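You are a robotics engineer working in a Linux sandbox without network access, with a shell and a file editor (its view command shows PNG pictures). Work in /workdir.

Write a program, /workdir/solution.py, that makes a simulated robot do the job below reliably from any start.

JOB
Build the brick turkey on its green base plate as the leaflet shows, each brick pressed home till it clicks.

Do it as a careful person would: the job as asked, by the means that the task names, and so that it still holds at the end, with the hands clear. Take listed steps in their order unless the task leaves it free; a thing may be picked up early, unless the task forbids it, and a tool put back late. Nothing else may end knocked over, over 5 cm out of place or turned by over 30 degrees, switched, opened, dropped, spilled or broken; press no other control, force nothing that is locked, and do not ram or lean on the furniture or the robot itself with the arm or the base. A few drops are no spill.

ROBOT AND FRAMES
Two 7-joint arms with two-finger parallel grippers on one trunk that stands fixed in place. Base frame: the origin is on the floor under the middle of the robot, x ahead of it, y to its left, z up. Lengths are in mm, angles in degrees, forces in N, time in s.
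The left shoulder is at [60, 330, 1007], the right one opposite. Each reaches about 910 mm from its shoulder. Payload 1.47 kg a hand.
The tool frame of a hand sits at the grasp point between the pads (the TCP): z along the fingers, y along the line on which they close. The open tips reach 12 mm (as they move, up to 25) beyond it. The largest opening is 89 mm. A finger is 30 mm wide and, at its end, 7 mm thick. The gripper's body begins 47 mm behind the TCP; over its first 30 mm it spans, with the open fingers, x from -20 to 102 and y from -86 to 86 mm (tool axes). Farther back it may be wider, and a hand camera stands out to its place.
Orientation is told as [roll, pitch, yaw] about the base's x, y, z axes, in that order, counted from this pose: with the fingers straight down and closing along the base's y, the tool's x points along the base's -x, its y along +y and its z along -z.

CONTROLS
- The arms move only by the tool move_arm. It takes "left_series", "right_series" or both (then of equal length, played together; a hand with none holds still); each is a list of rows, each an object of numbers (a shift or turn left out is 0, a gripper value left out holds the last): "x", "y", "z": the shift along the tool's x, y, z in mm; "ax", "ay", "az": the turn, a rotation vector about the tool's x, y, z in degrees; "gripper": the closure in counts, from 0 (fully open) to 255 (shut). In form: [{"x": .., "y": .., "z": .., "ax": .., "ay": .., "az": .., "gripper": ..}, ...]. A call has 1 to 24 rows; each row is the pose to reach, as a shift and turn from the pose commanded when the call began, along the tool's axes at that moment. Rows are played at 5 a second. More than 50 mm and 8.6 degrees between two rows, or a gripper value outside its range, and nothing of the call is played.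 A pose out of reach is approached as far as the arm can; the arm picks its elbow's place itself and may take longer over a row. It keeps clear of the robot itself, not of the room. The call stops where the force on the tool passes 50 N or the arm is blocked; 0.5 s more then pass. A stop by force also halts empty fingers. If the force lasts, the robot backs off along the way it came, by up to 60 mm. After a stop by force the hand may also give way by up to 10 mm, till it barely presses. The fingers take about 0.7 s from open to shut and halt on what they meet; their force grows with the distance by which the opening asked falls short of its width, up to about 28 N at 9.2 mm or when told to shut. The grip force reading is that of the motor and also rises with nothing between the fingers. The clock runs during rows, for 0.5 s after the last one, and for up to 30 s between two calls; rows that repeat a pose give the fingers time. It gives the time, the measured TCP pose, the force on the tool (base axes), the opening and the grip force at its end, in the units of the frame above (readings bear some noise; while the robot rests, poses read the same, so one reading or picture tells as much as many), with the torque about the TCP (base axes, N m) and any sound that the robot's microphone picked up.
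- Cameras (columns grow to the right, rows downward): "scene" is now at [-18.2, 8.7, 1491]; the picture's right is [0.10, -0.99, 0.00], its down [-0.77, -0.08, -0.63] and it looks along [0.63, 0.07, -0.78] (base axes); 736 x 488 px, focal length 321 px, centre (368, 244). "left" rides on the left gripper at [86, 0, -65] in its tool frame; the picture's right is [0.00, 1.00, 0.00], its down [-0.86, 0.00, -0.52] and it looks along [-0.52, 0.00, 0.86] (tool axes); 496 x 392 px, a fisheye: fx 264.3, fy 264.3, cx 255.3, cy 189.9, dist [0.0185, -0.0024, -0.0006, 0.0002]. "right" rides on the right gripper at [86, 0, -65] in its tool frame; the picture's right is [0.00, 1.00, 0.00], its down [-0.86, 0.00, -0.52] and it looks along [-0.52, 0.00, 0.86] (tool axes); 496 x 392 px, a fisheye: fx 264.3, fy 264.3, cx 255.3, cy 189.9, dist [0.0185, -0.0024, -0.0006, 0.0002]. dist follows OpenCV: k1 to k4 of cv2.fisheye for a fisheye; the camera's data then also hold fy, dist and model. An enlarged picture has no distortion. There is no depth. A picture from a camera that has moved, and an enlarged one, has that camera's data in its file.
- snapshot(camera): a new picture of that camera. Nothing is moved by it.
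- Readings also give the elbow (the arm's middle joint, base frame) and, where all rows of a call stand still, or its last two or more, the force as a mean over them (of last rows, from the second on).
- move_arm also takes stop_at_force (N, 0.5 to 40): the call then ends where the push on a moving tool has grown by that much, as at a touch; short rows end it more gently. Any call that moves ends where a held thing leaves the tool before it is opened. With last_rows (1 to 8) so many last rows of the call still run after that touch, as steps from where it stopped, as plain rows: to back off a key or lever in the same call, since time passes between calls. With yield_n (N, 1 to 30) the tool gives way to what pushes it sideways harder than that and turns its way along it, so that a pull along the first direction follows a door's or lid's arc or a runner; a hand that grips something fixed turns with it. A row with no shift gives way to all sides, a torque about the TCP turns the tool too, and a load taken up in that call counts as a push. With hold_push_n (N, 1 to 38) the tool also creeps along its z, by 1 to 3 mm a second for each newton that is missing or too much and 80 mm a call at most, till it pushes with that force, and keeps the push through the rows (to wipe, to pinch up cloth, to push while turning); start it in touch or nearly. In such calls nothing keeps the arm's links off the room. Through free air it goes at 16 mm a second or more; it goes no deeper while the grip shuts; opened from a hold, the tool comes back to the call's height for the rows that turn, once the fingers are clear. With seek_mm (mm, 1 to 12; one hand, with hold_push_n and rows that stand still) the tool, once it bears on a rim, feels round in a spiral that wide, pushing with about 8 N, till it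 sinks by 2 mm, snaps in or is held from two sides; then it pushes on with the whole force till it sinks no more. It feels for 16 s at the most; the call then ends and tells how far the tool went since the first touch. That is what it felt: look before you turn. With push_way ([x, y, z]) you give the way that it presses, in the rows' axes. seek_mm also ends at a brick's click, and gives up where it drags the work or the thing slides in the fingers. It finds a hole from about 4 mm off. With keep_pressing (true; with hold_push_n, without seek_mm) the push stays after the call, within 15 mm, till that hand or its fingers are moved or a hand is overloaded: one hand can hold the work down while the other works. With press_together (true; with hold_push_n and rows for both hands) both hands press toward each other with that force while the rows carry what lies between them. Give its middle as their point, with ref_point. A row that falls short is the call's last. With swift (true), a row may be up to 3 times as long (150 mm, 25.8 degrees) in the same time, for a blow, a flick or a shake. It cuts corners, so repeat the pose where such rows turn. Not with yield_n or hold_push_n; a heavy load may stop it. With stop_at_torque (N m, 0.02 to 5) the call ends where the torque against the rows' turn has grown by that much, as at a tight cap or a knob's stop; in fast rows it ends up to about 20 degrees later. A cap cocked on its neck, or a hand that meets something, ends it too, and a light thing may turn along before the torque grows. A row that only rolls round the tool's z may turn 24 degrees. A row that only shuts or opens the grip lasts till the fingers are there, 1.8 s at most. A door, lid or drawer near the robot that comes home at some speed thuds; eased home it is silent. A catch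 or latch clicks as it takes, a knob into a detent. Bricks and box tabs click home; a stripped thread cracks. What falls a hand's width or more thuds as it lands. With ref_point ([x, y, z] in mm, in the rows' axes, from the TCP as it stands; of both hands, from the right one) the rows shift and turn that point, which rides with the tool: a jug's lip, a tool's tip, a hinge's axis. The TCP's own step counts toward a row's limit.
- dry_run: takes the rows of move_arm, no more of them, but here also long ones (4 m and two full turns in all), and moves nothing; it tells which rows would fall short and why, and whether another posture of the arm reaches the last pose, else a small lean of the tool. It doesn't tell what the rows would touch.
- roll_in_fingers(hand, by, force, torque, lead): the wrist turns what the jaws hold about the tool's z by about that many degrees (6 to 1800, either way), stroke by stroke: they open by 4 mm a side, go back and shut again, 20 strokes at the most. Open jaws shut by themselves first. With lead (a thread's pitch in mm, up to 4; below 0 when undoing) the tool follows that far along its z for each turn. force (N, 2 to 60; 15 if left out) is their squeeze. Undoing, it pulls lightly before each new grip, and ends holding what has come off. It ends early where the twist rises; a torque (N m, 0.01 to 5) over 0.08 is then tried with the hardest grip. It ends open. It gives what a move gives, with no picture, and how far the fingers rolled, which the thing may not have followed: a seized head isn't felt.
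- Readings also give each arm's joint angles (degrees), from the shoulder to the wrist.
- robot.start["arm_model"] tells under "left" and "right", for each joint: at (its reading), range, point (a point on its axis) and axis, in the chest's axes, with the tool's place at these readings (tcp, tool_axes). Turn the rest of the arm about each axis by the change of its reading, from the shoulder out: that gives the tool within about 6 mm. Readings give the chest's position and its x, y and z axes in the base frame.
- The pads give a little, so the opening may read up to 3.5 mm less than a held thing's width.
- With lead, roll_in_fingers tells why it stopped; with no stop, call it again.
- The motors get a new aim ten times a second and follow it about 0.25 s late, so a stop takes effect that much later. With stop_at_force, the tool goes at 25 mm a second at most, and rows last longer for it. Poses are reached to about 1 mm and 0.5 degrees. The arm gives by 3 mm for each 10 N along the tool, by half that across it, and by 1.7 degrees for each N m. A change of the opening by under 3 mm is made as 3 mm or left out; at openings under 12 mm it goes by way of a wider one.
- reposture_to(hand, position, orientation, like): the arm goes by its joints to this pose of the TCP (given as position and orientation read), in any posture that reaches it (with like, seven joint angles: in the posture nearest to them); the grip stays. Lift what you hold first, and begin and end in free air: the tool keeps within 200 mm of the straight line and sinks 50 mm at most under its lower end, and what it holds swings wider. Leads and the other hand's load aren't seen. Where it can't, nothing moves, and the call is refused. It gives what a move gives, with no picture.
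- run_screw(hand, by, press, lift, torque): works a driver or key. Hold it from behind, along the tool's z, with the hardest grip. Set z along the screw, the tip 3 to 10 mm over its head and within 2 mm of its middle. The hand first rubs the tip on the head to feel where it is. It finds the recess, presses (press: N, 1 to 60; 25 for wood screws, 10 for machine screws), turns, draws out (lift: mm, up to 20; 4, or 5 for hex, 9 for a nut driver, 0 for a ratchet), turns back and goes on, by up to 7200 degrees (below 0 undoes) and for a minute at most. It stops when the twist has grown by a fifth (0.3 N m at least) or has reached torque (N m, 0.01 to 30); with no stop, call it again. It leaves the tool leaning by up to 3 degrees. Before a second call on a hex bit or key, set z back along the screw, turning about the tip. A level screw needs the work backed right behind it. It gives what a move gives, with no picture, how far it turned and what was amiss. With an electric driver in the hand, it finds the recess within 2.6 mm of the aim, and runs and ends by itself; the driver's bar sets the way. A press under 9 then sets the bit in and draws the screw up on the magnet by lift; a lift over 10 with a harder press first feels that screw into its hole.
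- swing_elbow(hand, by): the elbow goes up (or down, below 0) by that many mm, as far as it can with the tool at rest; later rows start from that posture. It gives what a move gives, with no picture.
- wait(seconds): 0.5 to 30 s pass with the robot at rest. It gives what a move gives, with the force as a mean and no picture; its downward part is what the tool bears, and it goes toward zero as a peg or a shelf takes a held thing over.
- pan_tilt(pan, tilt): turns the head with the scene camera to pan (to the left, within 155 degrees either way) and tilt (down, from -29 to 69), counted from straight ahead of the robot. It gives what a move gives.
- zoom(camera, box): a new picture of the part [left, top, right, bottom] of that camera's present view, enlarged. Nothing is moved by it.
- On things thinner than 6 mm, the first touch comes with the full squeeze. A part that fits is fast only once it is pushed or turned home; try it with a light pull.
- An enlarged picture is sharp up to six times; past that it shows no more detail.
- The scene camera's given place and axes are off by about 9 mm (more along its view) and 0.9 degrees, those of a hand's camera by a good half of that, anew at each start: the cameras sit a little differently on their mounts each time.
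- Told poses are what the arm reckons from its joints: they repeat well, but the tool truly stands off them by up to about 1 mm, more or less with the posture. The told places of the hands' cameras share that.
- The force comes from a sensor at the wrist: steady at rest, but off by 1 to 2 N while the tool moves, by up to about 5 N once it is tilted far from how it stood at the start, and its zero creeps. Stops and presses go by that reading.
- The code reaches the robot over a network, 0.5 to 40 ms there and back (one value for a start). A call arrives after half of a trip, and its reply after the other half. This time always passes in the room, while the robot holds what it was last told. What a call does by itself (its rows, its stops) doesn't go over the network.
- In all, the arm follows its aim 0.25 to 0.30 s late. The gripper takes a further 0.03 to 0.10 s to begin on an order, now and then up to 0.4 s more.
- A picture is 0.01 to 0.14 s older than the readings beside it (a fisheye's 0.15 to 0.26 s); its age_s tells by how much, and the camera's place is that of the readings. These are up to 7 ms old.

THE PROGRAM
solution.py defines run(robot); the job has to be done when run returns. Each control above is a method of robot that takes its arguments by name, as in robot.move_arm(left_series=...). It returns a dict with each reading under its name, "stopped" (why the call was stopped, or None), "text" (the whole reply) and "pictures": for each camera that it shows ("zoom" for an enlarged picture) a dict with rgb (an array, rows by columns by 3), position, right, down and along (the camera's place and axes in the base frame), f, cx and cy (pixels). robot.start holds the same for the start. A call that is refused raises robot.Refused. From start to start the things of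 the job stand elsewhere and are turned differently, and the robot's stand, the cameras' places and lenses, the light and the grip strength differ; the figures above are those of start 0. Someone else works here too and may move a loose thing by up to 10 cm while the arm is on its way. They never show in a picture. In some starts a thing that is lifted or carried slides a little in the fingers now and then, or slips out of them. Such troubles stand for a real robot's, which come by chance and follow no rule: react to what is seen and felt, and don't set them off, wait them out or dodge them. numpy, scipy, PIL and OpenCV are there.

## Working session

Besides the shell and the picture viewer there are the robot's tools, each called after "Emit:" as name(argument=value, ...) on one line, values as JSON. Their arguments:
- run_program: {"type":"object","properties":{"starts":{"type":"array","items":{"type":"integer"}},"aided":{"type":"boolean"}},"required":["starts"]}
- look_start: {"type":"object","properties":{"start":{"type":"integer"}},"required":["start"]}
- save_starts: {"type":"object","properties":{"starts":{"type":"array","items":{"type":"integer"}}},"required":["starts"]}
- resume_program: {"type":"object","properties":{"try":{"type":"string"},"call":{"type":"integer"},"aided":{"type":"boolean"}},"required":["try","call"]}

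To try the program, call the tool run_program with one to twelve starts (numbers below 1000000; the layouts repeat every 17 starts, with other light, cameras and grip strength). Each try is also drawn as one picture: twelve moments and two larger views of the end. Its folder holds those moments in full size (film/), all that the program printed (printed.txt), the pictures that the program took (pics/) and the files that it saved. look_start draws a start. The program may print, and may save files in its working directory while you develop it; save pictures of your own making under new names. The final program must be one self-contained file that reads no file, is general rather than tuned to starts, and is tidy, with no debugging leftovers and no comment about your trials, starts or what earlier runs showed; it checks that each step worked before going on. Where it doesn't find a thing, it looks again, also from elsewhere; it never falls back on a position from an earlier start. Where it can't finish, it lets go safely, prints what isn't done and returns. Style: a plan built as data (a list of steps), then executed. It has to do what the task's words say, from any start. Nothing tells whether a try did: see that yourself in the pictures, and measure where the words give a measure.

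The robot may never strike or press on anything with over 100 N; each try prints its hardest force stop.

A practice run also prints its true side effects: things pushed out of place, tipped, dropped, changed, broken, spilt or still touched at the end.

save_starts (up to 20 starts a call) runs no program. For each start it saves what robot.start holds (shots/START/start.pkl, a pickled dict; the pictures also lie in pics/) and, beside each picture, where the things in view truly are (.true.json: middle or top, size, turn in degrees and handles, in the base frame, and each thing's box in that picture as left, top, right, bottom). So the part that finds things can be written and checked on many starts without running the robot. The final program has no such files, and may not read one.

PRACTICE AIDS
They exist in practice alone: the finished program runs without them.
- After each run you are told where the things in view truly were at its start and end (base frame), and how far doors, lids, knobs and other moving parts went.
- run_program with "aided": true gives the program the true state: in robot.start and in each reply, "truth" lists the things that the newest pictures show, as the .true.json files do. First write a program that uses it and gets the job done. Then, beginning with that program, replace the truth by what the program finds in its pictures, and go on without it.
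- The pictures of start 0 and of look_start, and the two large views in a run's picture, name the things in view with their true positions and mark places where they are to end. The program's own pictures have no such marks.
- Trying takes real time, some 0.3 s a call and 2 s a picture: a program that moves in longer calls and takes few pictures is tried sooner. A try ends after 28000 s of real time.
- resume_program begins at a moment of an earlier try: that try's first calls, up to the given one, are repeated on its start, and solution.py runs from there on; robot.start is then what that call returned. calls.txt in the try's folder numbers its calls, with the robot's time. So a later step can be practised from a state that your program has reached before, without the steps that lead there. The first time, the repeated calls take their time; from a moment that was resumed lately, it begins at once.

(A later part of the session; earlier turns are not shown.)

```bash
cd /workdir && cat src/45_bench.py src/50_arm.py src/55_grips.py
```

```text
# ---------------------------------------------------------------- what lies where

LEAFLET_LEAN = 0.45
TOUCH_DEPTH = 3.0


@dataclass(eq=False)
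class Brick:
    kind: Kind
    frame: np.ndarray

    @property
    def centre(self):
        return apply(self.frame, (0, 0, self.kind.height / 2))

    @property
    def corners(self):
        return apply(self.frame, self.kind.hull)

    @property
    def bottom(self):
        return self.corners[:, 2].min()


class Bench:
    """What is known of the table: the mat, the model on it, the loose bricks and other things."""

    def __init__(self):
        self.level = TABLE_GUESS
        self.mat = None
        self.base = None
        self.built = [(BASE, np.eye(4))]
        self.loose = []
        self.mirages = []
        self.doubtful = []
        self.hints = []
        self.clutter = np.zeros((0, 3))

    @property
    def top(self):
        return self.level + corners_of(self.built, np.eye(4))[:, 2].max()

    def model_blinds(self):
        return [(kind, self.base @ place) for kind, place in self.built]

    def on_model(self, brick):
        """Whether the brick lies on the model or right beside it."""
        points = apply(inv(self.base) @ brick.frame, brick.kind.surface)
        return (abs(points[:, :2]) < BASE.half + 8).all(axis=1).any()

    def collides(self, brick):
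        """Whether a brick in this pose would be inside the model or another brick."""
        core = brick.centre + 0.5 * (brick.corners - brick.centre)
        parts = self.model_blinds() + [(other.kind, other.frame) for other in self.loose]
        return any(kind.body.distance(apply(inv(frame), core)).min() < 0 for kind, frame in parts)

    def inside_mat(self, place):
        """How far the place lies inside the mat's edge."""
        return cv2.pointPolygonTest(self.mat, tuple(map(float, place[:2])), True)

    def places(self, margin, spacing):
        """A grid of places on the mat, this far inside its edge."""
        grid = self.mat.mean(axis=0) + spacing * np.mgrid[-50:51, -50:51].reshape(2, -1).T
        return grid[[self.inside_mat(place) > margin for place in grid]]

    def room(self, hand, opening, ignore=None, floor=0.0):
        """The least gap between the gripper in this pose and the things round it. What lies below
        the floor's height may be touched."""
        parts = [(b.kind, b.frame) for b in self.loose if b is not ignore] + self.model_blinds()
        points = [apply(frame, kind.surface) for kind, frame in parts if norm(frame[:2, 3] - hand[:2, 3]) < 220]
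        if not points:
            return np.inf
        points = np.concatenate(points)
        local = apply(inv(hand), points - np.outer(points[:, 2] < floor, TOUCH_DEPTH * UP))
        return min(solid.distance(local).min() for solid in hand_solids(round(opening)))

    def room_to_clutter(self, hand, opening=50):
        """The same for the things behind the mat."""
        local = apply(inv(hand), self.clutter[norm(self.clutter[:, :2] - hand[:2, 3], axis=1) < 200])
        return min(solid.distance(local).min(initial=np.inf) for solid in hand_solids(round(opening)))

    def room_below(self, hand, opening):
        """The same for the mat and the table."""
        corners = apply(hand, np.concatenate([solid.corners for solid in hand_solids(round(opening))]))
        low = corners[corners[:, 2] < self.level + 10]
        return min((c[2] - self.level + MAT_THICKNESS * (self.inside_mat(c) < -3) for c in low), default=np.inf)

    def leeway(self, hand, opening, brick):
        """The least of these gaps for a gripper that takes the brick, and may touch what that lies on."""
        return min(self.room(hand, opening, brick, brick.bottom + 1), self.room_to_clutter(hand, opening) - 1,
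                   self.room_below(hand, opening) + TOUCH_DEPTH)

    def cruise(self, place):
        """A height that is well above everything at this place."""
        nearness = 1 if self.base is None else np.clip((230 - norm(place - self.base[:2, 3])) / 80, 0, 1)
        return self.level + 48 + nearness * max(0, self.top - self.level - 34)

    def find_mat(self, view):
        """Takes the mat's outline from a wide view, and gives the place where most green is."""
        chart = Chart(view, np.array([600.0, 0.0, self.level]), (400, 800))
        mat = chart.places[largest_patch(chart.coloured("white"))].astype(np.float32)
        if len(mat) < 20000:
            raise Setback("the mat isn't in view")
        self.mat = cv2.boxPoints(cv2.minAreaRect(mat))
        near = chart.covered(np.insert(self.mat, 2, self.level, axis=1), 20)
        green = chart.coloured("green") & near
        peak = chart.places.reshape(-1, 2)[share(green, 151).argmax()]
        green &= norm(chart.places - peak, axis=2) < 130
        if green.sum() < 200:
            raise Setback("the base plate isn't in view")
        return np.r_[(chart.places[green].min(axis=0) + chart.places[green].max(axis=0)) / 2, self.level]

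    def find_model(self, view, near):
        guesses = turned(pose(near), range(0, 180 if len(self.built) == 1 else 360, 6))
        if self.base is not None and norm(self.base[:3, 3] - near) < 60:
            guesses.insert(0, self.base)
        sighting = spot(view, self.built, guesses, 50, (10, 10, 15, 1, 1, 10))
        if sighting is None:
            raise Setback("the base plate isn't in view")
        self.place_model(sighting.frame)
        return sighting

    def place_model(self, frame):
        """While the plate is bare, its front is chosen as the long side away from the robot."""
        self.base = frame @ pose(yaw=180) if len(self.built) == 1 and frame[0, 1] > 0 else frame

    def find_clutter(self, chart):
        """The cells beside and behind the mat that show big things: white ones, or finely patterned."""
        pattern = np.minimum(*(share(chart.edges[i] > 0.3, 25) for i in (0, 4))) > 0.08
        things = pattern | (share(chart.coloured("white"), 9) > 0.8)
        things &= chart.places[..., 0] > self.mat[:, 0].mean()
        things &= ~chart.covered(np.insert(self.mat, 2, self.level, axis=1), 12)
        _, labels, stats, _ = cv2.connectedComponentsWithStats(things.astype(np.uint8))
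        return things & (stats[labels, cv2.CC_STAT_AREA] > 5000)

    def walls(self, chart, things):
        """Points on the outside of those things: the white leaflet leans back, the rest stands upright."""
        rim = things & (share(things, 3) < 1) & (chart.places.sum(axis=2).round() % 4 == 0)
        leaning = share(chart.coloured("white") & things, 61)[rim] > 0.05
        feet = np.insert(chart.places[rim], 2, self.level, axis=1)
        return np.concatenate([feet + height * (UP + np.outer(leaning, (LEAFLET_LEAN, 0, 0)))
                               for height in range(0, 200, 25)])

    def hidden(self, brick, eye):
        """Whether the brick lies on the model, or partly behind it as seen from this eye."""
        return self.on_model(brick) or hidden_by(self.model_blinds()[1:], brick.corners, eye).any()

    def find_loose(self, charts, wanted):
        """Finds the wanted bricks (a list of kinds): the upright ones first, then those that aren't.
        Bricks that the model hides are taken to lie where they were. A new one that seems to lie
        beside or behind it may as well lie on top of it, and is doubtful, like one that is poorly seen.
        Glare can take a brick's colour, so studded patches that are left over are kept as hints."""
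        clutter = [self.find_clutter(chart) for chart in charts]
        self.clutter = np.concatenate([self.walls(chart, things) for chart, things in zip(charts, clutter)])
        kept = [brick for brick in self.loose if self.hidden(brick, charts[0].view.eye)]
        wanted = Counter(wanted) - Counter(brick.kind for brick in kept)
        found, sure = [], []
        for tilts in (UPRIGHT, LEANING, TUMBLED):
            missing = wanted - Counter(sighting.parts[0][0] for sighting in sure)
            for chart, things in zip(charts, clutter):
                free = self.free_cells(chart, things, sure + kept, 200)
                found += find_bricks(chart, missing, tilts, self.level - 3, free, self.model_blinds())
            chosen = self.choose([sighting for sighting in found if not self.is_mirage(sighting)], wanted)
            sure = [sighting for sighting in chosen if sighting.support > CLEARLY_SEEN
                    and not self.hidden(self.rested(sighting), sighting.view.eye)]
        self.loose = kept + [self.rested(sighting) for sighting in sure]
        self.doubtful = [self.rested(sighting) for sighting in chosen if sighting not in sure]
        self.hints = []
        for chart, things in zip(charts, clutter):
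            free = self.free_cells(chart, things, sure + kept + [Brick(BASE, self.base)], 30)
            studded = np.min([share(free & (edges > 0.3), 23) for edges in chart.edges[::2]], axis=0)
            if studded.max() > 0.1:
                self.hints.append(chart.places.reshape(-1, 2)[studded.argmax()])

    def free_cells(self, chart, things, bricks, margin):
        """The cells within margin of the mat that show none of the big things, those bricks or the built ones."""
        free = chart.covered(np.insert(self.mat, 2, self.level, axis=1), margin) & (share(things, 15) < 0.1)
        free &= chart.seen & (chart.places[..., 0] > self.mat[:, 0].min() - 45)
        for brick in bricks + [Brick(*part) for part in self.model_blinds()[1:]]:
            free &= ~chart.covered(brick.corners, 3)
        return free

    def is_mirage(self, sighting):
        """Whether the sighting is too weak to be believed at a place where such a brick wasn't found."""
        seen = Brick(sighting.parts[0][0], sighting.frame)
        return sighting.support < SURELY_SEEN and any(
            brick.kind is seen.kind and norm(brick.centre - seen.centre) < 20 for brick in self.mirages)

    @staticmethod
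    def choose(sightings, wanted):
        """The best sightings: one for a place, and no more of a kind than are wanted."""
        chosen, missing = [], Counter(wanted)
        for sighting in sorted(sightings, key=lambda sighting: -sighting.evidence):
            kind, middle = sighting.parts[0][0], sighting.corners.mean(axis=0)
            if missing[kind] > 0 and all(norm((middle - s.corners.mean(axis=0))[:2]) > 24 for s in chosen):
                missing[kind] -= 1
                chosen.append(sighting)
        return chosen

    def rested(self, sighting):
        """The brick of a sighting from afar, slid along the line of sight until it rests on something."""
        brick = Brick(sighting.parts[0][0], sighting.frame)
        flat = tilt_of(brick.frame) < 6 and self.inside_mat(brick.centre) > 0
        gap = sighting.corners[:, 2].min() - (self.level if flat else self.level - MAT_THICKNESS + 1)
        if abs(gap) < 20:
            sight = brick.centre - sighting.view.eye
            brick.frame = pose(-gap * sight / sight[2]) @ brick.frame
        return brick

    def find_stray(self, view, place, kinds, blinds):
        """Looks round the place for one more brick of these kinds, on the mat or on top of the model."""
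        rests = {(frame[2, 3] + kind.height + STUD_H).round() for kind, frame in self.model_blinds()}
        found = []
        for tilts in (UPRIGHT, LEANING, TUMBLED):
            for level in [self.level - 3, *rests]:
                chart = Chart(view, np.r_[place, level + 11], (170, 170))
                free = chart.seen.copy()
                if level > self.level:
                    free &= (abs(apply(inv(self.base), np.insert(chart.places, 2, level, axis=2))[..., :2])
                             < BASE.half + 20).all(axis=2)
                for brick in self.loose:
                    free &= ~chart.covered(brick.corners, 3)
                found += [s for s in find_bricks(chart, kinds, tilts, level, free, blinds + self.model_blinds())
                          if not (self.is_mirage(s) or self.collides(Brick(s.parts[0][0], s.frame)))]
            best = max(found, key=lambda sighting: sighting.evidence, default=None)
            if best and best.support > CLEARLY_SEEN:
                self.loose.append(Brick(best.parts[0][0], best.frame))
                return

    def reconsider(self, view, brick, blinds):
        """Tries all ways in which the brick could lie at its place. Returns whether one is clearly seen."""
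        chart = Chart(view, brick.centre, (100, 100))
        place = np.r_[brick.centre[:2], max(self.level - 3, brick.bottom)]
        found = [sighting for tilts in (UPRIGHT, LEANING, TUMBLED)
                 for sighting in identify(chart, [brick.kind], tilts, place, disc(24), blinds)]
        best = max(found, key=lambda sighting: sighting.support, default=None)
        if seen := best is not None and best.support > CLEARLY_SEEN:
            self.dismiss(brick)
            self.loose.append(Brick(brick.kind, best.frame))
        return seen

    def dismiss(self, brick):
        """Takes the brick for a mirage."""
        self.loose.remove(brick)
        self.mirages.append(brick)


# ---------------------------------------------------------------- the arms

SHOULDER = np.array([60.0, 330.0, 1007.0])
ARM_LENGTH, WRIST_OFFSET, HAND_LENGTH = 648.0, 76.0, 247.0
TWIST_LIMIT = 162.0
PARK, PARK_YAW, PARK_JOINTS = (260.0, 500.0, 1000.0), 120.0, [-40, -45, 0, 147, 0, 78, -100]
MAX_OPENING, FINGER_WIDTH = 89.0, 30.0
ARM_STIFFNESS, PRESS_SLANT = 1.25, 0.22
ROW_SHIFT, ROW_TURN, ROWS_PER_CALL = 44.0, 8.0, 20
TOOL_AXES = np.diag([-1.0, 1.0, -1.0, 1.0])


class Setback(Exception):
    """Something didn't go as meant, so the step has to begin anew."""


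def tip_length(opening):
    """How far the fingertips reach beyond the TCP."""
    return np.interp(opening, (0, 19, 31, 40, 50, 65, 75, 89), (24.2, 24.9, 24.6, 24.1, 22.8, 19.7, 17.1, 11.9))


@cache
def hand_solids(opening):
    """The gripper's shape in the hand frame: camera and body, fingers, knuckles."""
    tip, pad = -tip_length(opening), opening / 2
    finger = [(pad, tip), (pad + 7, tip), (pad + 11, tip + 36), (pad, tip + 36)]
    knuckle = [(pad, tip + 36), (pad + 20, tip + 36), (pad + 42, tip + 55), (pad + 42, 120), (0, 120)]
    return [Solid.box((-105, 20), (-42, 42), (47, 300)), Solid.box((-50, 50), (-50, 50), (77, 300))] + [
        Solid([(x, side * y, z) for x in (-half, half) for y, z in shape])
        for shape, half in ((finger, FINGER_WIDTH / 2), (knuckle, 20)) for side in (1, -1)]


def line(start, goal, step=ROW_SHIFT):
    """The rows of a straight move."""
    change = difference(goal, start)
    count = int(np.ceil(max(norm(change[:3]) / step, norm(change[3:]) / ROW_TURN, 0.5)))
    return [nudged(start, change * (i + 1) / count) for i in range(count)]


def zoom(robot, camera, lens, frame, points):
    """An enlarged picture of the part of the camera's view that holds the points."""
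    local = apply(inv(frame), points)
    aside = norm(local[:, :2], axis=1, keepdims=True) + 1e-9
    angle = np.arctan2(aside, local[:, 2:])
    spread = angle if lens.get("model") == "fisheye" else np.tan(angle.clip(0, 1.4))
    pixels = [lens["cx"], lens["cy"]] + lens["f"] * spread * local[:, :2] / aside
    size = np.array(lens["rgb"].shape[1::-1])
    low, high = pixels.min(axis=0).clip(0, size - 40), pixels.max(axis=0).clip(40, size)
    return robot.zoom(camera=camera, box=[float(v) for v in (*low, *high)])["pictures"]["zoom"]


class Arm:
    """One arm. Its hand frame sits at the TCP, with z up along the fingers, y along the line on
    which they close, and the camera on the -x side."""

    def __init__(self, robot, side, bench):
        self.robot, self.side, self.bench, self.readings = robot, side, bench, robot.start
        self.sign = 1 if side == "left" else -1
        self.shoulder = SHOULDER * [1, self.sign, 1]
        self.lens = robot.start["pictures"][side]
        self.mount = inv(self.hand) @ camera_frame(self.lens)
        self.correction = np.eye(4)
        self.calibrated = self.parked = self.heard_pop = False
        self.aim, self.held, self.clicks = self.hand, None, 0

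    def read(self, name):
        return self.readings[f"{self.side}_{name}"]

    @property
    def hand(self):
        frame = pose(self.read("position"))
        frame[:3, :3] = Rotation.from_euler("xyz", self.read("orientation"), degrees=True).as_matrix()
        return frame

    @property
    def inward(self):
        """The level direction from the hand toward the shoulder."""
        return np.r_[-heading(self.polar(self.aim)[1]), 0]

    def polar(self, hand):
        """A pose as seen from the shoulder: radius, azimuth, height, the wrist's twist from the
        middle of its range, and the lean as a rotation vector."""
        out = hand[:2, 3] - self.shoulder[:2]
        azimuth, yaw = np.degrees(np.arctan2(out[1], out[0])), yaw_of(hand)
        lean = difference(hand, pose(yaw=yaw))[3:]
        return np.r_[norm(out), azimuth, hand[2, 3], wrapped(yaw - azimuth - 180), lean]

    def from_polar(self, values):
        radius, azimuth, height, twist, *lean = values
        return pose((*(self.shoulder[:2] + radius * heading(azimuth)), height), azimuth + twist + 180, lean)

    def slack(self, hand):
        """How much farther than this pose the arm could stretch."""
        wrist = apply(hand, (0, 0, HAND_LENGTH)) - self.shoulder
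        along = wrist @ hand[:3, 2]
        return ARM_LENGTH - np.hypot(along, norm(wrist - along * hand[:3, 2]) - WRIST_OFFSET)

    def radius(self, place):
        return norm(np.asarray(place)[..., :2] - self.shoulder[:2], axis=-1)

    def reaches(self, hand):
        """A hand that leans far has to point away from the shoulder, and not be close to it."""
        slack, twist = self.slack(hand), abs(self.polar(hand)[3])
        return slack > 3 and twist < TWIST_LIMIT and (tilt_of(hand) < 35 or twist < 45 and slack < 330)

    def note(self, readings, aim):
        """Takes in a reply, and keeps track of the commanded pose, from which rows are counted.
        The arm reaches that pose only roughly, so the readings correct it only bit by bit."""
        self.readings = readings
        self.clicks += "click" in str(readings.get("heard"))
        self.heard_pop |= "pop" in str(readings.get("heard"))
        miss = difference(self.hand, aim)
        pushing, astray = norm(self.read("ft_force")) > 5, norm(miss[:3]) > 2.5 or norm(miss[3:]) > 1.3
        self.aim = nudged(aim, miss * (0 if pushing else 1 if astray else 0.2))

    def play(self, poses, opening=None, **options):
        """Moves the hand through the poses. Returns why it stopped early, if it did."""
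        self.parked = False
        grip = {} if opening is None else {"gripper": round(255 * (1 - opening / MAX_OPENING))}
        for first in range(0, len(poses), ROWS_PER_CALL):
            batch, back = poses[first:][:ROWS_PER_CALL], TOOL_AXES @ inv(self.aim)
            changes = [difference(back @ goal @ TOOL_AXES, np.eye(4)) for goal in batch]
            rows = [dict(zip(("x", "y", "z", "ax", "ay", "az"), map(float, c)), **grip) for c in changes]
            self.readings = self.robot.move_arm(**{f"{self.side}_series": rows}, **options)
            if stopped := self.readings["stopped"]:
                way, made = difference(batch[-1], self.aim), difference(self.hand, self.aim)
                self.note(self.readings, nudged(self.aim, way * (made[:3] @ way[:3]) / (way[:3] @ way[:3] + 1e-6)))
                return stopped
            self.note(self.readings, batch[-1])
        return None

    def follow(self, poses, opening=None, **options):
        """Like play, where nothing should be in the way."""
        if stopped := self.play(poses, opening, **options):
            raise Setback(stopped)

    def move(self, goal, opening=None):
        self.follow(line(self.aim, goal), opening)

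    def feel(self, goal, force=5.0, step=4.0):
        """Moves slowly toward the goal. Returns whether the hand met something on the way."""
        return bool(self.play(line(self.aim, goal, step), stop_at_force=force))

    def press(self, force):
        """Pushes down till the force is reached, slanting toward the shoulder, since the arm
        gives way outward. Returns whether a click was heard."""
        clicks, way = self.clicks, (PRESS_SLANT * self.inward - UP) * (force / ARM_STIFFNESS + 8)
        if not self.play([pose(way * (i + 1) / ROWS_PER_CALL) @ self.aim for i in range(ROWS_PER_CALL)],
                         stop_at_force=force):
            self.move(self.hand)
        return self.clicks > clicks

    def settle(self, goal, tolerances, point=(0, 0, 0)):
        """Comes down on the goal afresh until that point of the hand is within the tolerances
        (sideways, in height) of its place, since the arm doesn't make steps under a mm."""
        for _ in range(5):
            miss = apply(goal, point) - apply(self.hand, point)
            if norm(miss[:2]) < tolerances[0] and abs(miss[2]) < tolerances[1]:
                return
            self.follow([raised(goal, 4), goal])

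    def grip(self, opening):
        self.follow([self.hand], opening)
        return self.read("width")

    def carried(self, hand):
        """The held brick, with the hand in this pose."""
        return Brick(self.held.kind, hand @ self.held.frame)

    def let_go(self, play):
        """Opens the fingers by this much, and gives the brick that they held."""
        brick, self.held = self.carried(self.hand), None
        self.bench.loose.append(brick)
        self.grip(min(self.read("width") + play, MAX_OPENING))
        return brick

    def lifted(self, hand):
        """The pose, raised if need be, so that the fingers and what they hold clear everything."""
        lowest = min(hand[2, 3] - 34, self.carried(hand).bottom if self.held else np.inf)
        return raised(hand, max(0, self.bench.cruise(hand[:2, 3]) - lowest))

    def travel(self, goal, opening=None):
        """Goes round the shoulder to the goal, over what lies on the table and short of what stands behind."""
        start, end = self.polar(self.aim), self.polar(goal)
        wrist = self.sign * self.read("joint angles")[6]
        start[3] = wrist + wrapped(start[3] - wrist)
        change = end - start
        shift = norm([change[0], np.radians(change[1]) * max(start[0], end[0]), change[2]])
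        turn = np.hypot(change[1] + change[3], norm(change[4:]))
        if shift < 15 and turn < 15:
            return self.move(goal, opening)
        poses = [self.aim]
        for part in np.linspace(0, 1, 2 + int(max(shift / ROW_SHIFT, turn / ROW_TURN))):
            values = start + part * change
            while 0 < part < 1 and self.bench.room_to_clutter(self.from_polar(values)) < 15:
                values[0] -= 10
            way = self.lifted(self.from_polar(values))
            if part > 0:
                poses += line(poses[-1], way, ROW_SHIFT + 2)
            elif way[2, 3] > poses[-1][2, 3] + 3:
                poses += line(poses[-1], way) + [way]
        if poses[-1][2, 3] > goal[2, 3] + 1:
            poses += [poses[-1]] + line(poses[-1], goal)
        self.follow(poses[1:], opening)

    def park(self):
        """Takes the arm out of the way, and its elbow back up."""
        if self.parked:
            return
        position, yaw = np.array(PARK) * [1, self.sign, 1], PARK_YAW * self.sign
        self.travel(pose(position, yaw))
        if abs(self.read("joint angles")[2]) > 15:
            with suppress(self.robot.Refused):
                self.note(self.robot.reposture_to(hand=self.side, position=position.tolist(),
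                                                  orientation=[0, 0, yaw], like=PARK_JOINTS), pose(position, yaw))
        self.parked = True

    def look(self, points):
        self.note(self.robot.wait(seconds=0.5), self.aim)
        frame = self.hand @ self.mount @ self.correction
        return View(zoom(self.robot, self.side, self.lens, frame, points), self.correction)

    def blinds(self):
        """The parts of the gripper that can get in the camera's way."""
        return [(solid, self.hand) for solid in hand_solids(round(self.read("width")))[2:]]


# ---------------------------------------------------------------- grips

TIP_HEIGHT, PLATE_TIP_HEIGHT = 7.5, 1.7
LOOK_HEIGHT = 45.0
LEAN_BACK, LEAN_OUT, LEAN_FAR_OUT = -20, 55, 72


@dataclass
class Grip:
    """A way to hold a brick: the hand's pose in the brick's frame, and the width between the pads."""
    frame: np.ndarray
    width: float
    lean_limit: float = LEAN_OUT

    @property
    def tilt(self):
        """The brick's tilt when it is set down: none, unless the hand would have to lean too far,
        or holds it by its top and bottom."""
        axis, fingers = self.frame[:3, 1], self.frame[:3, 2]
        if abs(axis[2]) > 0.9:
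            return 90 * np.cross(fingers, UP)
        lean = wrapped(np.degrees(np.arctan2(np.cross(UP, fingers) @ axis, fingers[2])) - 30) + 30
        return axis * (np.clip(lean, LEAN_BACK, self.lean_limit) - lean)


def falls_back(kind, tilt):
    """Whether a brick that is let go on an edge, with this tilt, falls away from upright."""
    if norm(tilt) < 5:
        return False
    corners = apply(pose(tilt=tilt), kind.hull - UP * kind.height / 2)
    return corners[corners[:, 2].argmin()] @ np.cross(tilt, UP) / norm(tilt) < 1.5


@dataclass
class Way:
    """A way to take a brick. frame is the brick's pose, or one that looks the same."""
    cost: float
    arm: Arm
    brick: Brick
    frame: np.ndarray
    grip: Grip
    opening: float


def grips_for(step):
    """The grips with which the step's brick can be put in its place."""
    kind, grips = step.kind, []
    shift = apply(pose(yaw=-step.turn), (*step.hand_shift, 0))[:2]
    height = TIP_HEIGHT if kind.height >= BRICK_H else PLATE_TIP_HEIGHT
    for turn in np.subtract(step.hand_turns, step.turn):
        width = 2 * kind.half[int(turn % 180 == 0)]
        grips.append(Grip(pose((*shift, height + tip_length(width)), turn), width))
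    return grips


def grips_to_move(brick):
    """Grips that will do to carry a brick elsewhere, however it lies, each with a cost."""
    kind, (x, y, z), up = brick.kind, brick.frame[:3, :3].T, brick.frame[2, :3]
    spans = [(x, 2 * kind.half[0]), (y, 2 * kind.half[1])]
    if kind.form == "round":
        spans = [(axis, 2 * kind.radius) for axis in ([np.cross(z, UP)] if abs(z[2]) < 0.8 else [x, y, x + y, x - y])]
    spans.append((z, kind.height + STUD_H))
    up = np.sign(up) * (abs(up) == abs(up).max())
    bottom, top = np.percentile(brick.corners[:, 2], (0, 100))
    leans, shifts, rises = (0, -11, 11, -20, 20, -28, 28), (0, -7, 7, -13, 13), range(0, 13, 3)
    for (axis, width), sign, lean, shift, rise in product(spans, (1, -1), leans, shifts, rises):
        across = sign * axis / norm(axis)
        if abs(across[2]) > 0.45:
            continue
        ahead = np.cross(across, UP) / norm(np.cross(across, UP))
        tips = pose(brick.centre + STUD_H / 2 * z + shift * ahead)
        tips[:3, :3] = np.c_[ahead, across, np.cross(ahead, across)] @ pose(tilt=(0, lean, 0))[:3, :3]
        tips[2, 3] = max(bottom + 1 + abs(tips[2, :2]) @ (15, width / 2 + 7), top - 35) + rise
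        tips = inv(brick.frame) @ tips
        by_lip = kind.form == "slope" and axis is x and up[2] > 0
        overlap = (SLOPE_LIP if by_lip else (kind.body.corners @ up).max()) - tips[:3, 3] @ up
        if overlap > 2:
            grip = Grip(tips @ pose(tip_length(width) * UP), width)
            cost = shift ** 2 + 5 * (abs(lean) + abs(rise - 6)) + 150 * max(0, 5 - overlap) + 15 * max(0, 10 - overlap)
            if falls_back(kind, grip.tilt):
                grip.lean_limit, cost = LEAN_FAR_OUT, cost + 400
            yield grip, cost + 10 * norm(grip.tilt) + 1000 * falls_back(kind, grip.tilt)


def symmetries(brick):
    return [brick.frame @ pose(yaw=turn) for turn in range(0, 360, brick.kind.period)]
```

```bash
cd /workdir && cat src/60_build.py
```

```text
# ---------------------------------------------------------------- building

EASY_RADIUS, EASY_GAP = 640.0, 140.0
ATTEMPTS = 8
TURNS = sorted(range(-150, 181, 30), key=abs)
ASIDE, HOVER, DRIFT = 2.5, STUD_H + 2, 0.15
HAND_CAMERA_SPREAD = (6, 6, 10, 0.6, 0.6, 0.6)
SCENE_CAMERA_SPREAD = (9, 9, 20, 1, 1, 1)


def box_round(centre, reach):
    return np.asarray(centre) + np.array(list(product(*[(-r, r) for r in reach])))


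class Builder:
    def __init__(self, robot):
        self.robot, self.bench = robot, Bench()
        self.arms = [Arm(robot, side, self.bench) for side in ("left", "right")]
        self.scene_correction = None
        self.todo, self.setbacks = [], 0
        self.random = np.random.default_rng(0)

    # ------------------------------------------------------------ looking

    def scene_view(self, centre, reach):
        lens = self.robot.start["pictures"]["scene"]
        correction = np.eye(4) if self.scene_correction is None else self.scene_correction
        points = centre + np.array([(reach[0], 0, 0), (-reach[0], 0, 0), (0, reach[1], 0), (0, -reach[1], 0)])
        return View(zoom(self.robot, "scene", lens, camera_frame(lens) @ correction, points), correction)

    def survey(self, wanted):
        """Finds the mat, the model and the wanted bricks, with the arms out of the way.
        Gives the model's sighting."""
        bench = self.bench
        for arm in sorted(self.arms, key=lambda arm: -arm.read("position")[2]):
            arm.park()
        near = bench.find_mat(self.scene_view((600, 0, bench.level), (400, 800)))
        sighting = bench.find_model(self.scene_view(near, (150, 150)), near)
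        if self.scene_correction is None:
            bench.level = bench.base[2, 3]
        middle = np.r_[bench.mat.mean(axis=0), bench.level]
        centres = [middle + [20, y, 8] for y in (-360, 0, 360)]
        bench.find_loose([Chart(self.scene_view(c, (240, 260)), c, (260, 260)) for c in centres], wanted)
        return sighting

    def missing(self):
        return Counter(step.kind for step in self.todo) - Counter(brick.kind for brick in self.bench.loose)

    def search(self):
        """Looks for missing bricks with the hands' cameras: where the survey left hints, from all
        sides of the model, then all over the mat. Failing that, it takes the doubtful ones.
        After several setbacks, it doubts what the survey has seen of the step's brick, too."""
        bench = self.bench
        if self.setbacks > 2:
            bench.doubtful += [brick for brick in bench.loose if brick.kind is self.todo[0].kind]
            bench.loose = [brick for brick in bench.loose if brick not in bench.doubtful]
        stations = [(place, 0) for place in bench.hints]
        stations += [(bench.base[:2, 3], twist) for twist in (0, 120, -120)]
        stations += [(place, 0) for place in sorted(bench.places(-60, 170), key=lambda place: place[1])]
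        for place, twist in stations:
            if not self.missing():
                break
            arm = min(self.arms, key=lambda arm: arm.radius(place))
            self.engage(arm)
            radius, azimuth = arm.polar(pose((*place, 0)))[:2]
            hands = (arm.from_polar((r, azimuth, bench.level + 200, twist, 0, 0, 0)) for r in np.arange(radius, 300, -10))
            if (hand := next((h for h in hands if arm.reaches(h) and bench.room_to_clutter(h) > 20), None)) is not None:
                arm.travel(hand, MAX_OPENING)
                view = arm.look(box_round((*place, bench.level), (120, 120, 0)))
                bench.find_stray(view, place, self.missing(), arm.blinds())
        for brick in bench.doubtful:
            if self.missing()[brick.kind] and not bench.collides(brick):
                bench.loose.append(brick)
        if self.missing():
            bench.mirages.clear()

    def engage(self, arm):
        """Makes this the arm at work."""
        for other in self.arms:
            if other is not arm:
                other.park()
        if not arm.calibrated:
            self.calibrate_hand(arm)

    def calibrate_scene(self):
        """Finds how the head's camera sits, from where a hand finds the base plate, which has to
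        stay put meanwhile."""
        bench = self.bench
        before = self.survey([])
        self.calibrate_hand(min(self.arms, key=lambda arm: arm.radius(bench.base[:3, 3])))
        known = bench.base
        after = self.survey([])
        if norm((after.frame - before.frame)[:2, 3]) > 5:
            for arm in self.arms:
                arm.calibrated = False
            raise Setback("the base plate was moved")
        if abs(wrapped(yaw_of(known) - yaw_of(after.frame))) > 90:
            known = known @ pose(yaw=180)
        self.scene_correction = calibrate([after], known, [0.1] * 6, SCENE_CAMERA_SPREAD)[0]
        bench.level = known[2, 3]

    def calibrate_hand(self, arm):
        """Finds how the hand's camera sits, from three views of the model. The first hand also feels
        how high the model stands."""
        bench, sightings, first = self.bench, [], self.scene_correction is None

        def go(inward, sideways, twist, height):
            radius, azimuth = arm.polar(bench.base)[:2]
            arm.travel(arm.from_polar((min(radius, 710) - inward, azimuth + np.degrees(sideways / radius),
                                       bench.top + height, twist, 0, 0, 0)), MAX_OPENING)

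        stations = ((30, -30, -90), (50, 0, 0), (30, 30, 90))[::arm.sign]
        if first:
            go(*stations[0], 160)
            self.find_level(arm)
        for station in stations:
            go(*station, 95)
            sightings.append(self.sight_model(arm, 30, (10, 10, 10, 2, 2, 5)))
            bench.base = sightings[-1].frame
        bench.base = pose(np.mean([s.frame[:3, 3] for s in sightings], axis=0), yaw_of(bench.base))
        if first:
            self.touch_model(arm, PITCH / 2)
            bench.level = arm.hand[2, 3] - tip_length(0) - (bench.top - bench.level)
            arm.move(raised(arm.hand, 50))
        correction, base, misfit = calibrate(sightings, levelled(bench.base, bench.level),
                                             (20, 20, 0.01, 0.01, 0.01, 10), HAND_CAMERA_SPREAD)
        if misfit > 4:
            raise Setback("the views of the base plate disagree")
        arm.correction, arm.calibrated, bench.base = correction, True, base

    def find_level(self, arm):
        """Finds the plate at any height near that which the head's camera gave."""
        bench = self.bench
        view = arm.look(box_round(bench.base[:3, 3], (110, 110, 0)))
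        sightings = [spot(view, bench.built, turned(raised(bench.base, height), (0, -4, 4)), 60,
                          (10, 10, 15, 2, 2, 5), arm.blinds()) for height in range(-60, 61, 20)]
        best = max(filter(None, sightings), key=lambda sighting: sighting.support, default=None)
        if best is None:
            raise Setback("the base plate isn't where it was")
        bench.base, bench.level = best.frame, best.frame[2, 3]

    def sight_model(self, arm, radius, spread, view=None, blinds=()):
        bench = self.bench
        view = view or arm.look(box_round(bench.base[:3, 3], (75, 75, 0)))
        guesses = turned(bench.base, (0, -4, 4) if radius > 10 else (0,))
        sighting = spot(view, bench.built, guesses, radius, spread, arm.blinds() + list(blinds))
        if sighting is None:
            raise Setback("the model isn't where it was")
        return sighting

    def locate_model(self, arm, radius, view=None, blinds=()):
        bench = self.bench
        sighting = self.sight_model(arm, radius, (5, 5, 1, 0.5, 0.5, 5), view, blinds)
        bench.base = sighting.steadied(levelled(bench.base, bench.level), np.inf)

    def touch_model(self, arm, aside=0.0):
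        """Sets the shut fingertips amid the model's highest studs, or half a pitch aside, right on one."""
        bench = self.bench
        kind, place = max(bench.built, key=lambda part: part[1][2, 3] + part[0].height)
        top = apply(bench.base @ place, (*(kind.studs.mean(axis=0) + aside), kind.height + STUD_H + tip_length(0)))
        radius, azimuth = arm.polar(pose(top))[:2]
        hand = arm.from_polar((min(radius, 712), azimuth, top[2], np.clip(arm.polar(arm.hand)[3], -90, 90), 0, 0, 0))
        arm.travel(raised(hand, 30), 0)
        if not arm.feel(raised(hand, -25), force=3, step=3):
            raise Setback("the fingers didn't meet the model")

    # ------------------------------------------------------------ choosing grips

    def pick_cost(self, arm, brick, frame, grip):
        """What it costs this arm to take the brick so, and the opening to come with; None if it can't.
        After setbacks the cost is partly chance, so that other ways get tried."""
        bench, hand = self.bench, frame @ grip.frame
        if tilt_of(hand) > 35 or not (arm.reaches(hand) and arm.reaches(raised(hand, LOOK_HEIGHT))):
            return None
        opening = min(grip.width + 12, MAX_OPENING)
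        if bench.leeway(hand, opening, brick) < 3.5:
            opening = min(grip.width + 7, MAX_OPENING)
            if bench.leeway(hand, opening, brick) < 2:
                return None
        twist = arm.polar(hand)[3]
        cost = abs(twist - arm.polar(arm.hand)[3]) + 8 * max(0, abs(twist) - 130) + 200 * arm.parked
        cost += 5 * max(0, 25 - arm.slack(hand)) + 20 * max(0, 20 - bench.room_to_clutter(hand, opening))
        cost += 50 * max(0, 8 - bench.room(hand, grip.width + 12, brick))
        return cost + self.random.uniform(0, 300 * max(0, self.setbacks - 1)), opening

    def ways(self, step, bricks):
        """The ways to take one of the bricks straight to its place, best first."""
        ways = []
        for arm, grip in product(self.arms, grips_for(step)):
            goal = self.bench.base @ step.place @ grip.frame
            if not arm.reaches(raised(goal, 30)):
                continue
            for brick in bricks:
                for frame in symmetries(brick):
                    if pick := self.pick_cost(arm, brick, frame, grip):
                        turn = abs(arm.polar(goal)[3] - arm.polar(frame @ grip.frame)[3])
                        stretch = 10 * max(0, 35 - arm.slack(goal)) + 8 * max(0, abs(arm.polar(goal)[3]) - 130)
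                        ways.append(Way(pick[0] + turn + stretch, arm, brick, frame, grip, pick[1]))
        return sorted(ways, key=lambda way: way.cost)

    def usable(self, brick, frame, step):
        """Whether the step could be done with the brick if it lay in this pose."""
        brick.frame, actual = frame, brick.frame
        ways = self.ways(step, [brick])
        brick.frame = actual
        return bool(ways)

    def ways_to_move(self, brick):
        """The best way to take the brick for each arm and each direction of the fingers, best first."""
        best = {}
        for (grip, cost), arm in product(sorted(grips_to_move(brick), key=lambda pair: pair[1]), self.arms):
            key = (arm, *grip.frame[:3, 1].round())
            limit = best[key].cost if key in best else np.inf
            if cost < limit and (pick := self.pick_cost(arm, brick, brick.frame, grip)) and cost + pick[0] < limit:
                best[key] = Way(cost + pick[0], arm, brick, brick.frame, grip, pick[1])
        return sorted(best.values(), key=lambda way: way.cost)

    # ------------------------------------------------------------ taking and moving bricks

    def look_closely(self, way):
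        """Goes over the brick, and gives its pose as the hand's camera sees it; None if it lies
        quite otherwise than was thought."""
        bench, arm, brick, frame = self.bench, way.arm, way.brick, way.frame
        for _ in range(3):
            arm.travel(raised(frame @ way.grip.frame, LOOK_HEIGHT), way.opening)
            view = arm.look(box_round(brick.centre, (brick.kind.radius + 22,) * 2 + (12,)))
            guesses = turned(frame, (0, -8, 8)) + ([levelled(frame, frame[2, 3])] if tilt_of(frame) < 35 else [])
            blinds = arm.blinds() + bench.model_blinds()
            sighting = spot(view, [(brick.kind, np.eye(4))], guesses, 20, (8, 8, 4, 6, 6, 10), blinds)
            if (sighting is None or sighting.support < CLEARLY_SEEN) and bench.reconsider(view, brick, blinds):
                return None
            if sighting is None:
                bench.dismiss(brick)
                raise Setback(f"the {brick.kind.name} isn't where it was")
            change = difference(sighting.frame, frame)
            frame = brick.frame = sighting.frame
            if norm(change[:3]) < 12 and norm(change[3:]) < 10:
                break
        brick.frame = sighting.steadied(levelled(frame, bench.level), 3, 2)
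        return brick.frame

    def pick(self, way):
        """Takes the brick, unless a close look shows that this way won't do; returns whether it did.
        Where the fingertips have to be low, they first feel for what the brick lies on."""
        arm, brick, grip = way.arm, way.brick, way.grip
        self.engage(arm)
        if (frame := self.look_closely(way)) is None:
            return False
        hand = frame @ grip.frame
        if self.bench.leeway(hand, way.opening, brick) < 0.5 or arm.slack(hand) < 0:
            return False
        tips = min(apply(hand, solid.corners)[:, 2].min() for solid in hand_solids(round(way.opening)))
        gap = min(tips - brick.bottom, self.bench.room_below(hand, way.opening))
        low = gap < 4
        arm.move(hand @ pose((0, 0, 25)))
        if arm.feel(hand @ pose((0, 0, -(gap + TOUCH_DEPTH) * low)), force=3 if low else 5, step=3 if low else 5):
            rise = arm.hand[2, 3] + max(gap, 1) * low - hand[2, 3]
            if rise > 3:
                raise Setback(f"the fingers met something beside the {brick.kind.name}")
            hand, frame = raised(hand, rise), raised(frame, rise * low)
        arm.settle(hand, (0.8, 0.6 if low else 2))
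        if arm.grip(0) > grip.width + 3.5:
            arm.grip(way.opening)
            arm.move(raised(arm.hand, 1.5))
            arm.grip(0)
        if abs(arm.read("width") - grip.width) > 3.5:
            arm.grip(max(way.opening, arm.read("width") + 6))
            raise Setback(f"the fingers didn't close on the {brick.kind.name}")
        self.bench.loose.remove(brick)
        arm.held = Brick(brick.kind, inv(arm.hand) @ frame)
        return True

    def free_places(self, arm, brick, keep_clear=()):
        """Places on the mat where the brick has room all round, the best first."""
        bench = self.bench
        places = bench.places(45, 24)
        gaps = cdist(places, [bench.base[:2, 3], *keep_clear]).min(axis=1) - BASE.radius - 10
        for other in set(bench.loose) - {brick}:
            gaps = np.minimum(gaps, norm(places - other.centre[:2], axis=1) - other.kind.radius)
        gaps -= brick.kind.radius
        cost = norm(places - brick.centre[:2], axis=1) + 8 * (40 - gaps).clip(0) + 3 * (arm.radius(places) - 620).clip(0)
        return [places[i] for i in np.argsort(cost) if gaps[i] > min(5, gaps.max() - 1)]

    def relocate(self, brick, step=None, keep_clear=()):
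        """Carries a brick to a free place; given a step, to one from which that step can be done.
        One that lies on its side or its top is set down on an edge, so that it tips over.
        Returns False if there is no way to."""
        bench = self.bench
        for way in self.ways_to_move(brick):
            arm, tipping = way.arm, norm(way.grip.tilt) > 5
            yaw = yaw_of(brick.frame @ way.grip.frame) - yaw_of(pose(tilt=way.grip.tilt) @ way.grip.frame)
            turns = TURNS[::-1] if falls_back(brick.kind, way.grip.tilt) else TURNS
            for place, turn in product(self.free_places(arm, brick, keep_clear), turns):
                frame = resting(brick.kind, np.r_[place, bench.level], yaw + turn, way.grip.tilt)
                hand = frame @ way.grip.frame
                if (arm.reaches(raised(hand, LOOK_HEIGHT)) and bench.room(hand, way.opening, brick) > 6
                        and bench.room_to_clutter(hand) > 20
                        and (tipping or not step or self.usable(brick, frame, step))):
                    if self.pick(way):
                        self.set_down(arm, frame)
                        if tipping:
                            self.get_bearings()
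                    return True
        return False

    def set_down(self, arm, frame):
        """Puts the held brick on the mat in this pose."""
        hand = frame @ inv(arm.held.frame)
        arm.travel(raised(hand, 20))
        arm.feel(raised(hand, -6), force=3, step=3)
        arm.let_go(10)
        arm.move(raised(arm.hand, LOOK_HEIGHT))

    # ------------------------------------------------------------ bringing the model near

    def strain(self, places):
        """By how much these places are too far from an arm, or too near the leaflet, to build at ease."""
        gaps = cdist(places, self.bench.clutter[:, :2]).min(axis=1, initial=np.inf)
        radii = np.max([arm.radius(places) for arm in self.arms], axis=0)
        return np.maximum(radii - EASY_RADIUS, EASY_GAP - gaps).clip(0)

    def bring_near(self):
        """Slides the model over the mat to where both arms work at ease, clearing its way first."""
        bench = self.bench
        here, sites = bench.base[:2, 3], bench.places(70, 12)
        strains = self.strain(sites)
        if self.strain([here])[0] < strains.min() + (18 if len(bench.built) == 1 else 45):
            return
        sites = sites[strains < strains.min() + 5]

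        def in_the_way(site):
            corners = apply(bench.base, BASE.body.corners)
            swept = Solid(np.r_[corners - 30 * UP, corners + np.r_[site - here, 60], corners + 60 * UP,
                                corners + np.r_[site - here, -30]])
            return [b for b in bench.loose if swept.distance(apply(b.frame, b.kind.surface)).min() < 15]

        site = min(sites, key=lambda site: norm(site - here) + 100 * len(in_the_way(site)))
        for _ in range(len(bench.loose)):
            if not any(self.relocate(brick, keep_clear=np.linspace(here, site, 5)) for brick in in_the_way(site)):
                break
        arm = min(self.arms, key=lambda arm: arm.radius(here))
        self.engage(arm)
        self.touch_model(arm)
        start = arm.hand
        arm.play([start] * 4 + line(start, pose((*(site - here), 0)) @ start, 6), hold_push_n=8)
        bench.base = pose((*(arm.hand - start)[:2, 3], 0)) @ bench.base
        arm.move(raised(arm.hand, 60), MAX_OPENING)
        self.locate_model(arm, 30)
        bench.place_model(bench.base)

    # ------------------------------------------------------------ attaching a brick

    def measure(self, arm, step, guesses, radius):
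        """Finds the step's brick and the model in one picture, and gives the brick's sighting."""
        bench, kind = self.bench, step.kind
        around = box_round((bench.base @ step.place)[:3, 3], (55, 55, 0))
        view = arm.look(np.r_[around, apply(guesses[0], kind.hull)])
        brick = spot(view, [(kind, np.eye(4))], guesses, 8, (3, 3, 3, 3, 3, 3), arm.blinds())
        if brick is None or brick.support < (FAIRLY_SEEN if arm.held and self.setbacks < 3 else 0):
            raise Setback(f"the {kind.name} isn't where it should be")
        self.locate_model(arm, radius, view, [(kind, brick.frame)])
        return brick

    def measure_held(self, arm, step):
        """Measures the model and the held brick, which may have slid or turned between the pads."""
        slides = [pose((0, 0, z), tilt=(0, turn, 0)) for z in (0, -3, 3, -7) for turn in (0, -7, 7, -15, 15)]
        middle = pose(arm.held.centre)
        guesses = [arm.hand @ middle @ slide @ inv(middle) @ arm.held.frame for slide in slides]
        sighting = self.measure(arm, step, guesses, 24)
        arm.held.frame = inv(arm.hand) @ sighting.steadied(arm.hand @ arm.held.frame, 2)

    def misplacement(self, step, frame):
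        """How far a brick in this pose is from its place: (sideways, upward)."""
        offset = (inv(self.bench.base @ step.place) @ frame)[:3, 3]
        return norm(offset[:2]), offset[2]

    def over(self, arm, step, height, aside):
        """The hand's pose that has the held brick this high over its place."""
        offset = pose((*(aside * np.array(step.away)), height))
        return self.bench.base @ offset @ step.place @ inv(arm.held.frame)

    def line_up(self, arm, step):
        """Brings the held brick down beside its neighbours, and sets it on its studs. Where it is
        in line with them, it comes to rest a mm below their tops."""
        bench = self.bench
        clear = max(bench.top - (bench.base @ step.place)[2, 3], STUD_H) + 14
        arm.travel(self.over(arm, step, clear, ASIDE))
        for _ in range(3):
            self.measure_held(arm, step)
            change = difference(self.over(arm, step, clear, ASIDE), arm.hand)
            if norm(change[:3]) < 5 and norm(change[3:]) < 3:
                break
            arm.move(self.over(arm, step, clear, ASIDE))
        arm.follow(line(arm.aim, self.over(arm, step, clear - 4, ASIDE)))
        if arm.feel(self.over(arm, step, HOVER, ASIDE), step=5):
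            raise Setback(f"the {step.kind.name} met something on its way down")
        hover = pose(DRIFT * arm.inward) @ self.over(arm, step, HOVER, 0.1)
        for tries_left in (3, 2, 1, 0):
            arm.settle(hover, (0.35, 2), arm.held.frame[:3, 3])
            if not arm.feel(raised(arm.hand, -10), force=2.5, step=1.5):
                raise Setback(f"there is nothing under the {step.kind.name}")
            sideways, upward = self.misplacement(step, arm.hand @ arm.held.frame)
            if sideways < (0.85 if upward < STUD_H - 0.7 else 0.55) or not tries_left:
                return
            arm.follow([raised(hover, 4), hover])

    def attach(self, arm, step):
        """Presses the held brick onto its place and lets go. Returns whether it is home."""
        self.line_up(arm, step)
        clicked = arm.press(step.force)
        brick, clear = arm.let_go(8), raised(arm.hand, 40)
        arm.move(clear)
        if not (clicked or self.drive_home(arm, step, brick)):
            return False
        self.bench.loose.remove(brick)
        self.bench.built.append((step.kind, step.place))
        return True

    def drive_home(self, arm, step, brick):
        """Until the brick clicks, looks how it sits and presses it with the fingertips.
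        Returns False if it is off its studs and has to be taken again."""
        clear, opening = arm.hand, arm.read("width")
        for share_of_force in (1, 1.15, 1.15, None):
            seat = self.bench.base @ step.place
            brick.frame = self.measure(arm, step, [seat, raised(seat, STUD_H)], 8).frame
            sideways, upward = self.misplacement(step, brick.frame)
            if upward > 2 and (sideways > 1 or not share_of_force):
                return False
            if share_of_force and self.press_top(arm, step, yaw_of(clear), share_of_force * step.force):
                return True
            arm.move(clear, opening)
        print(f"{step}: the brick sits in its place, but no click was heard")
        return True

    def over_top(self, step, yaw):
        """The hand's pose that has the shut fingertips just over the step's brick. A slope is pressed
        on its ridge, with their edge, since a press on its studs leaves it cocked."""
        height = step.kind.height + 2 * STUD_H + 4 + tip_length(0)
        if step.kind.form == "slope":
            return pose(apply(self.bench.base @ step.place, (FINGER_WIDTH / 2 - 1.7, 0, height)), yaw)
        return pose(apply(self.bench.base, step.place[:3, 3] + (*step.hand_shift, height)), yaw)

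    def press_top(self, arm, step, yaw, force):
        """Presses on the step's brick with the shut fingertips. Returns whether a click was heard."""
        tips = self.over_top(step, yaw)
        arm.travel(raised(tips, 20))
        arm.grip(0)
        arm.move(tips)
        arm.settle(tips, (0.7, 2))
        arm.feel(raised(tips, -18), force=3, step=2)
        clicked = arm.press(force)
        arm.move(raised(tips, 20))
        return clicked

    def firm_up(self):
        """After a joint was heard to pop open, presses on all bricks whose tops lie free."""
        bench = self.bench
        for step in PLAN[:len(bench.built) - 1]:
            for arm, turn in product(sorted(self.arms, key=lambda arm: arm.parked), step.hand_turns):
                yaw = yaw_of(bench.base) + turn
                if arm.reaches(tips := self.over_top(step, yaw)) and bench.room(raised(tips, -5), 0) > 0:
                    self.engage(arm)
                    self.press_top(arm, step, yaw, step.force)
                    break
        for arm in self.arms:
            arm.heard_pop = False

    # ------------------------------------------------------------ the whole job

    def make_way(self, step, bricks):
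        """Moves one of the bricks, or else a neighbour of theirs, so that it can be taken."""
        def distance(other):
            return min(norm(other.centre - brick.centre) for brick in bricks)

        neighbours = sorted((b for b in self.bench.loose if 0 < distance(b) < 110), key=distance)
        if not (any(self.relocate(b, step) for b in bricks)
                or any(self.relocate(b, keep_clear=[brick.centre[:2] for brick in bricks]) for b in neighbours)):
            for brick in bricks:
                self.bench.dismiss(brick)
            raise Setback(f"no {step.kind.name} can be taken")

    def do(self, step):
        """Puts the step's brick on the model, after clearing away what is in the way."""
        bench = self.bench
        self.bring_near()
        for _ in range(10):
            if any(arm.heard_pop for arm in self.arms):
                self.firm_up()
            if any(self.relocate(b) for b in bench.loose if b.kind is not step.kind and bench.on_model(b)):
                continue
            bricks = [brick for brick in bench.loose if brick.kind is step.kind]
            bricks = [brick for brick in bricks if bench.on_model(brick)] or bricks
            if not bricks:
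                raise Setback(f"no {step.kind.name} is in view")
            if not (ways := self.ways(step, bricks)):
                self.make_way(step, bricks)
            elif self.pick(ways[0]) and self.attach(ways[0].arm, step):
                return
        raise Setback(f"the {step.kind.name} doesn't go on")

    def empty_hands(self):
        """Lifts the hands clear, and puts down what they still hold."""
        for arm in self.arms:
            if arm.parked:
                continue
            arm.play(line(arm.hand, arm.lifted(arm.hand)))
            if arm.held and arm.read("width") > 5:
                place = self.free_places(arm, arm.carried(arm.hand))[0]
                hand = arm.from_polar((*arm.polar(pose((*place, 0)))[:3], 90, 0, 0, 0))
                self.set_down(arm, pose((*place, self.bench.level), yaw_of(hand @ arm.held.frame)))
            arm.held = None

    def get_bearings(self):
        self.empty_hands()
        if self.scene_correction is None:
            self.calibrate_scene()
        self.survey([step.kind for step in self.todo])
        self.search()

    def build(self, plan):
        troubles = (Setback, self.robot.Refused)
        self.todo = list(plan)
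        while self.todo and self.setbacks < ATTEMPTS:
            try:
                if self.setbacks or self.scene_correction is None:
                    self.get_bearings()
                self.do(self.todo[0])
                self.todo.pop(0)
                self.setbacks = 0
            except troubles as trouble:
                print(f"{self.todo[0]}: {trouble}")
                self.setbacks += 1
        for action in (self.empty_hands, *(arm.park for arm in self.arms)):
            with suppress(*troubles):
                action()
        print("Not done: " + ", ".join(map(str, self.todo)) if self.todo else "The turkey is built.")


def run(robot):
    Builder(robot).build(PLAN)
```

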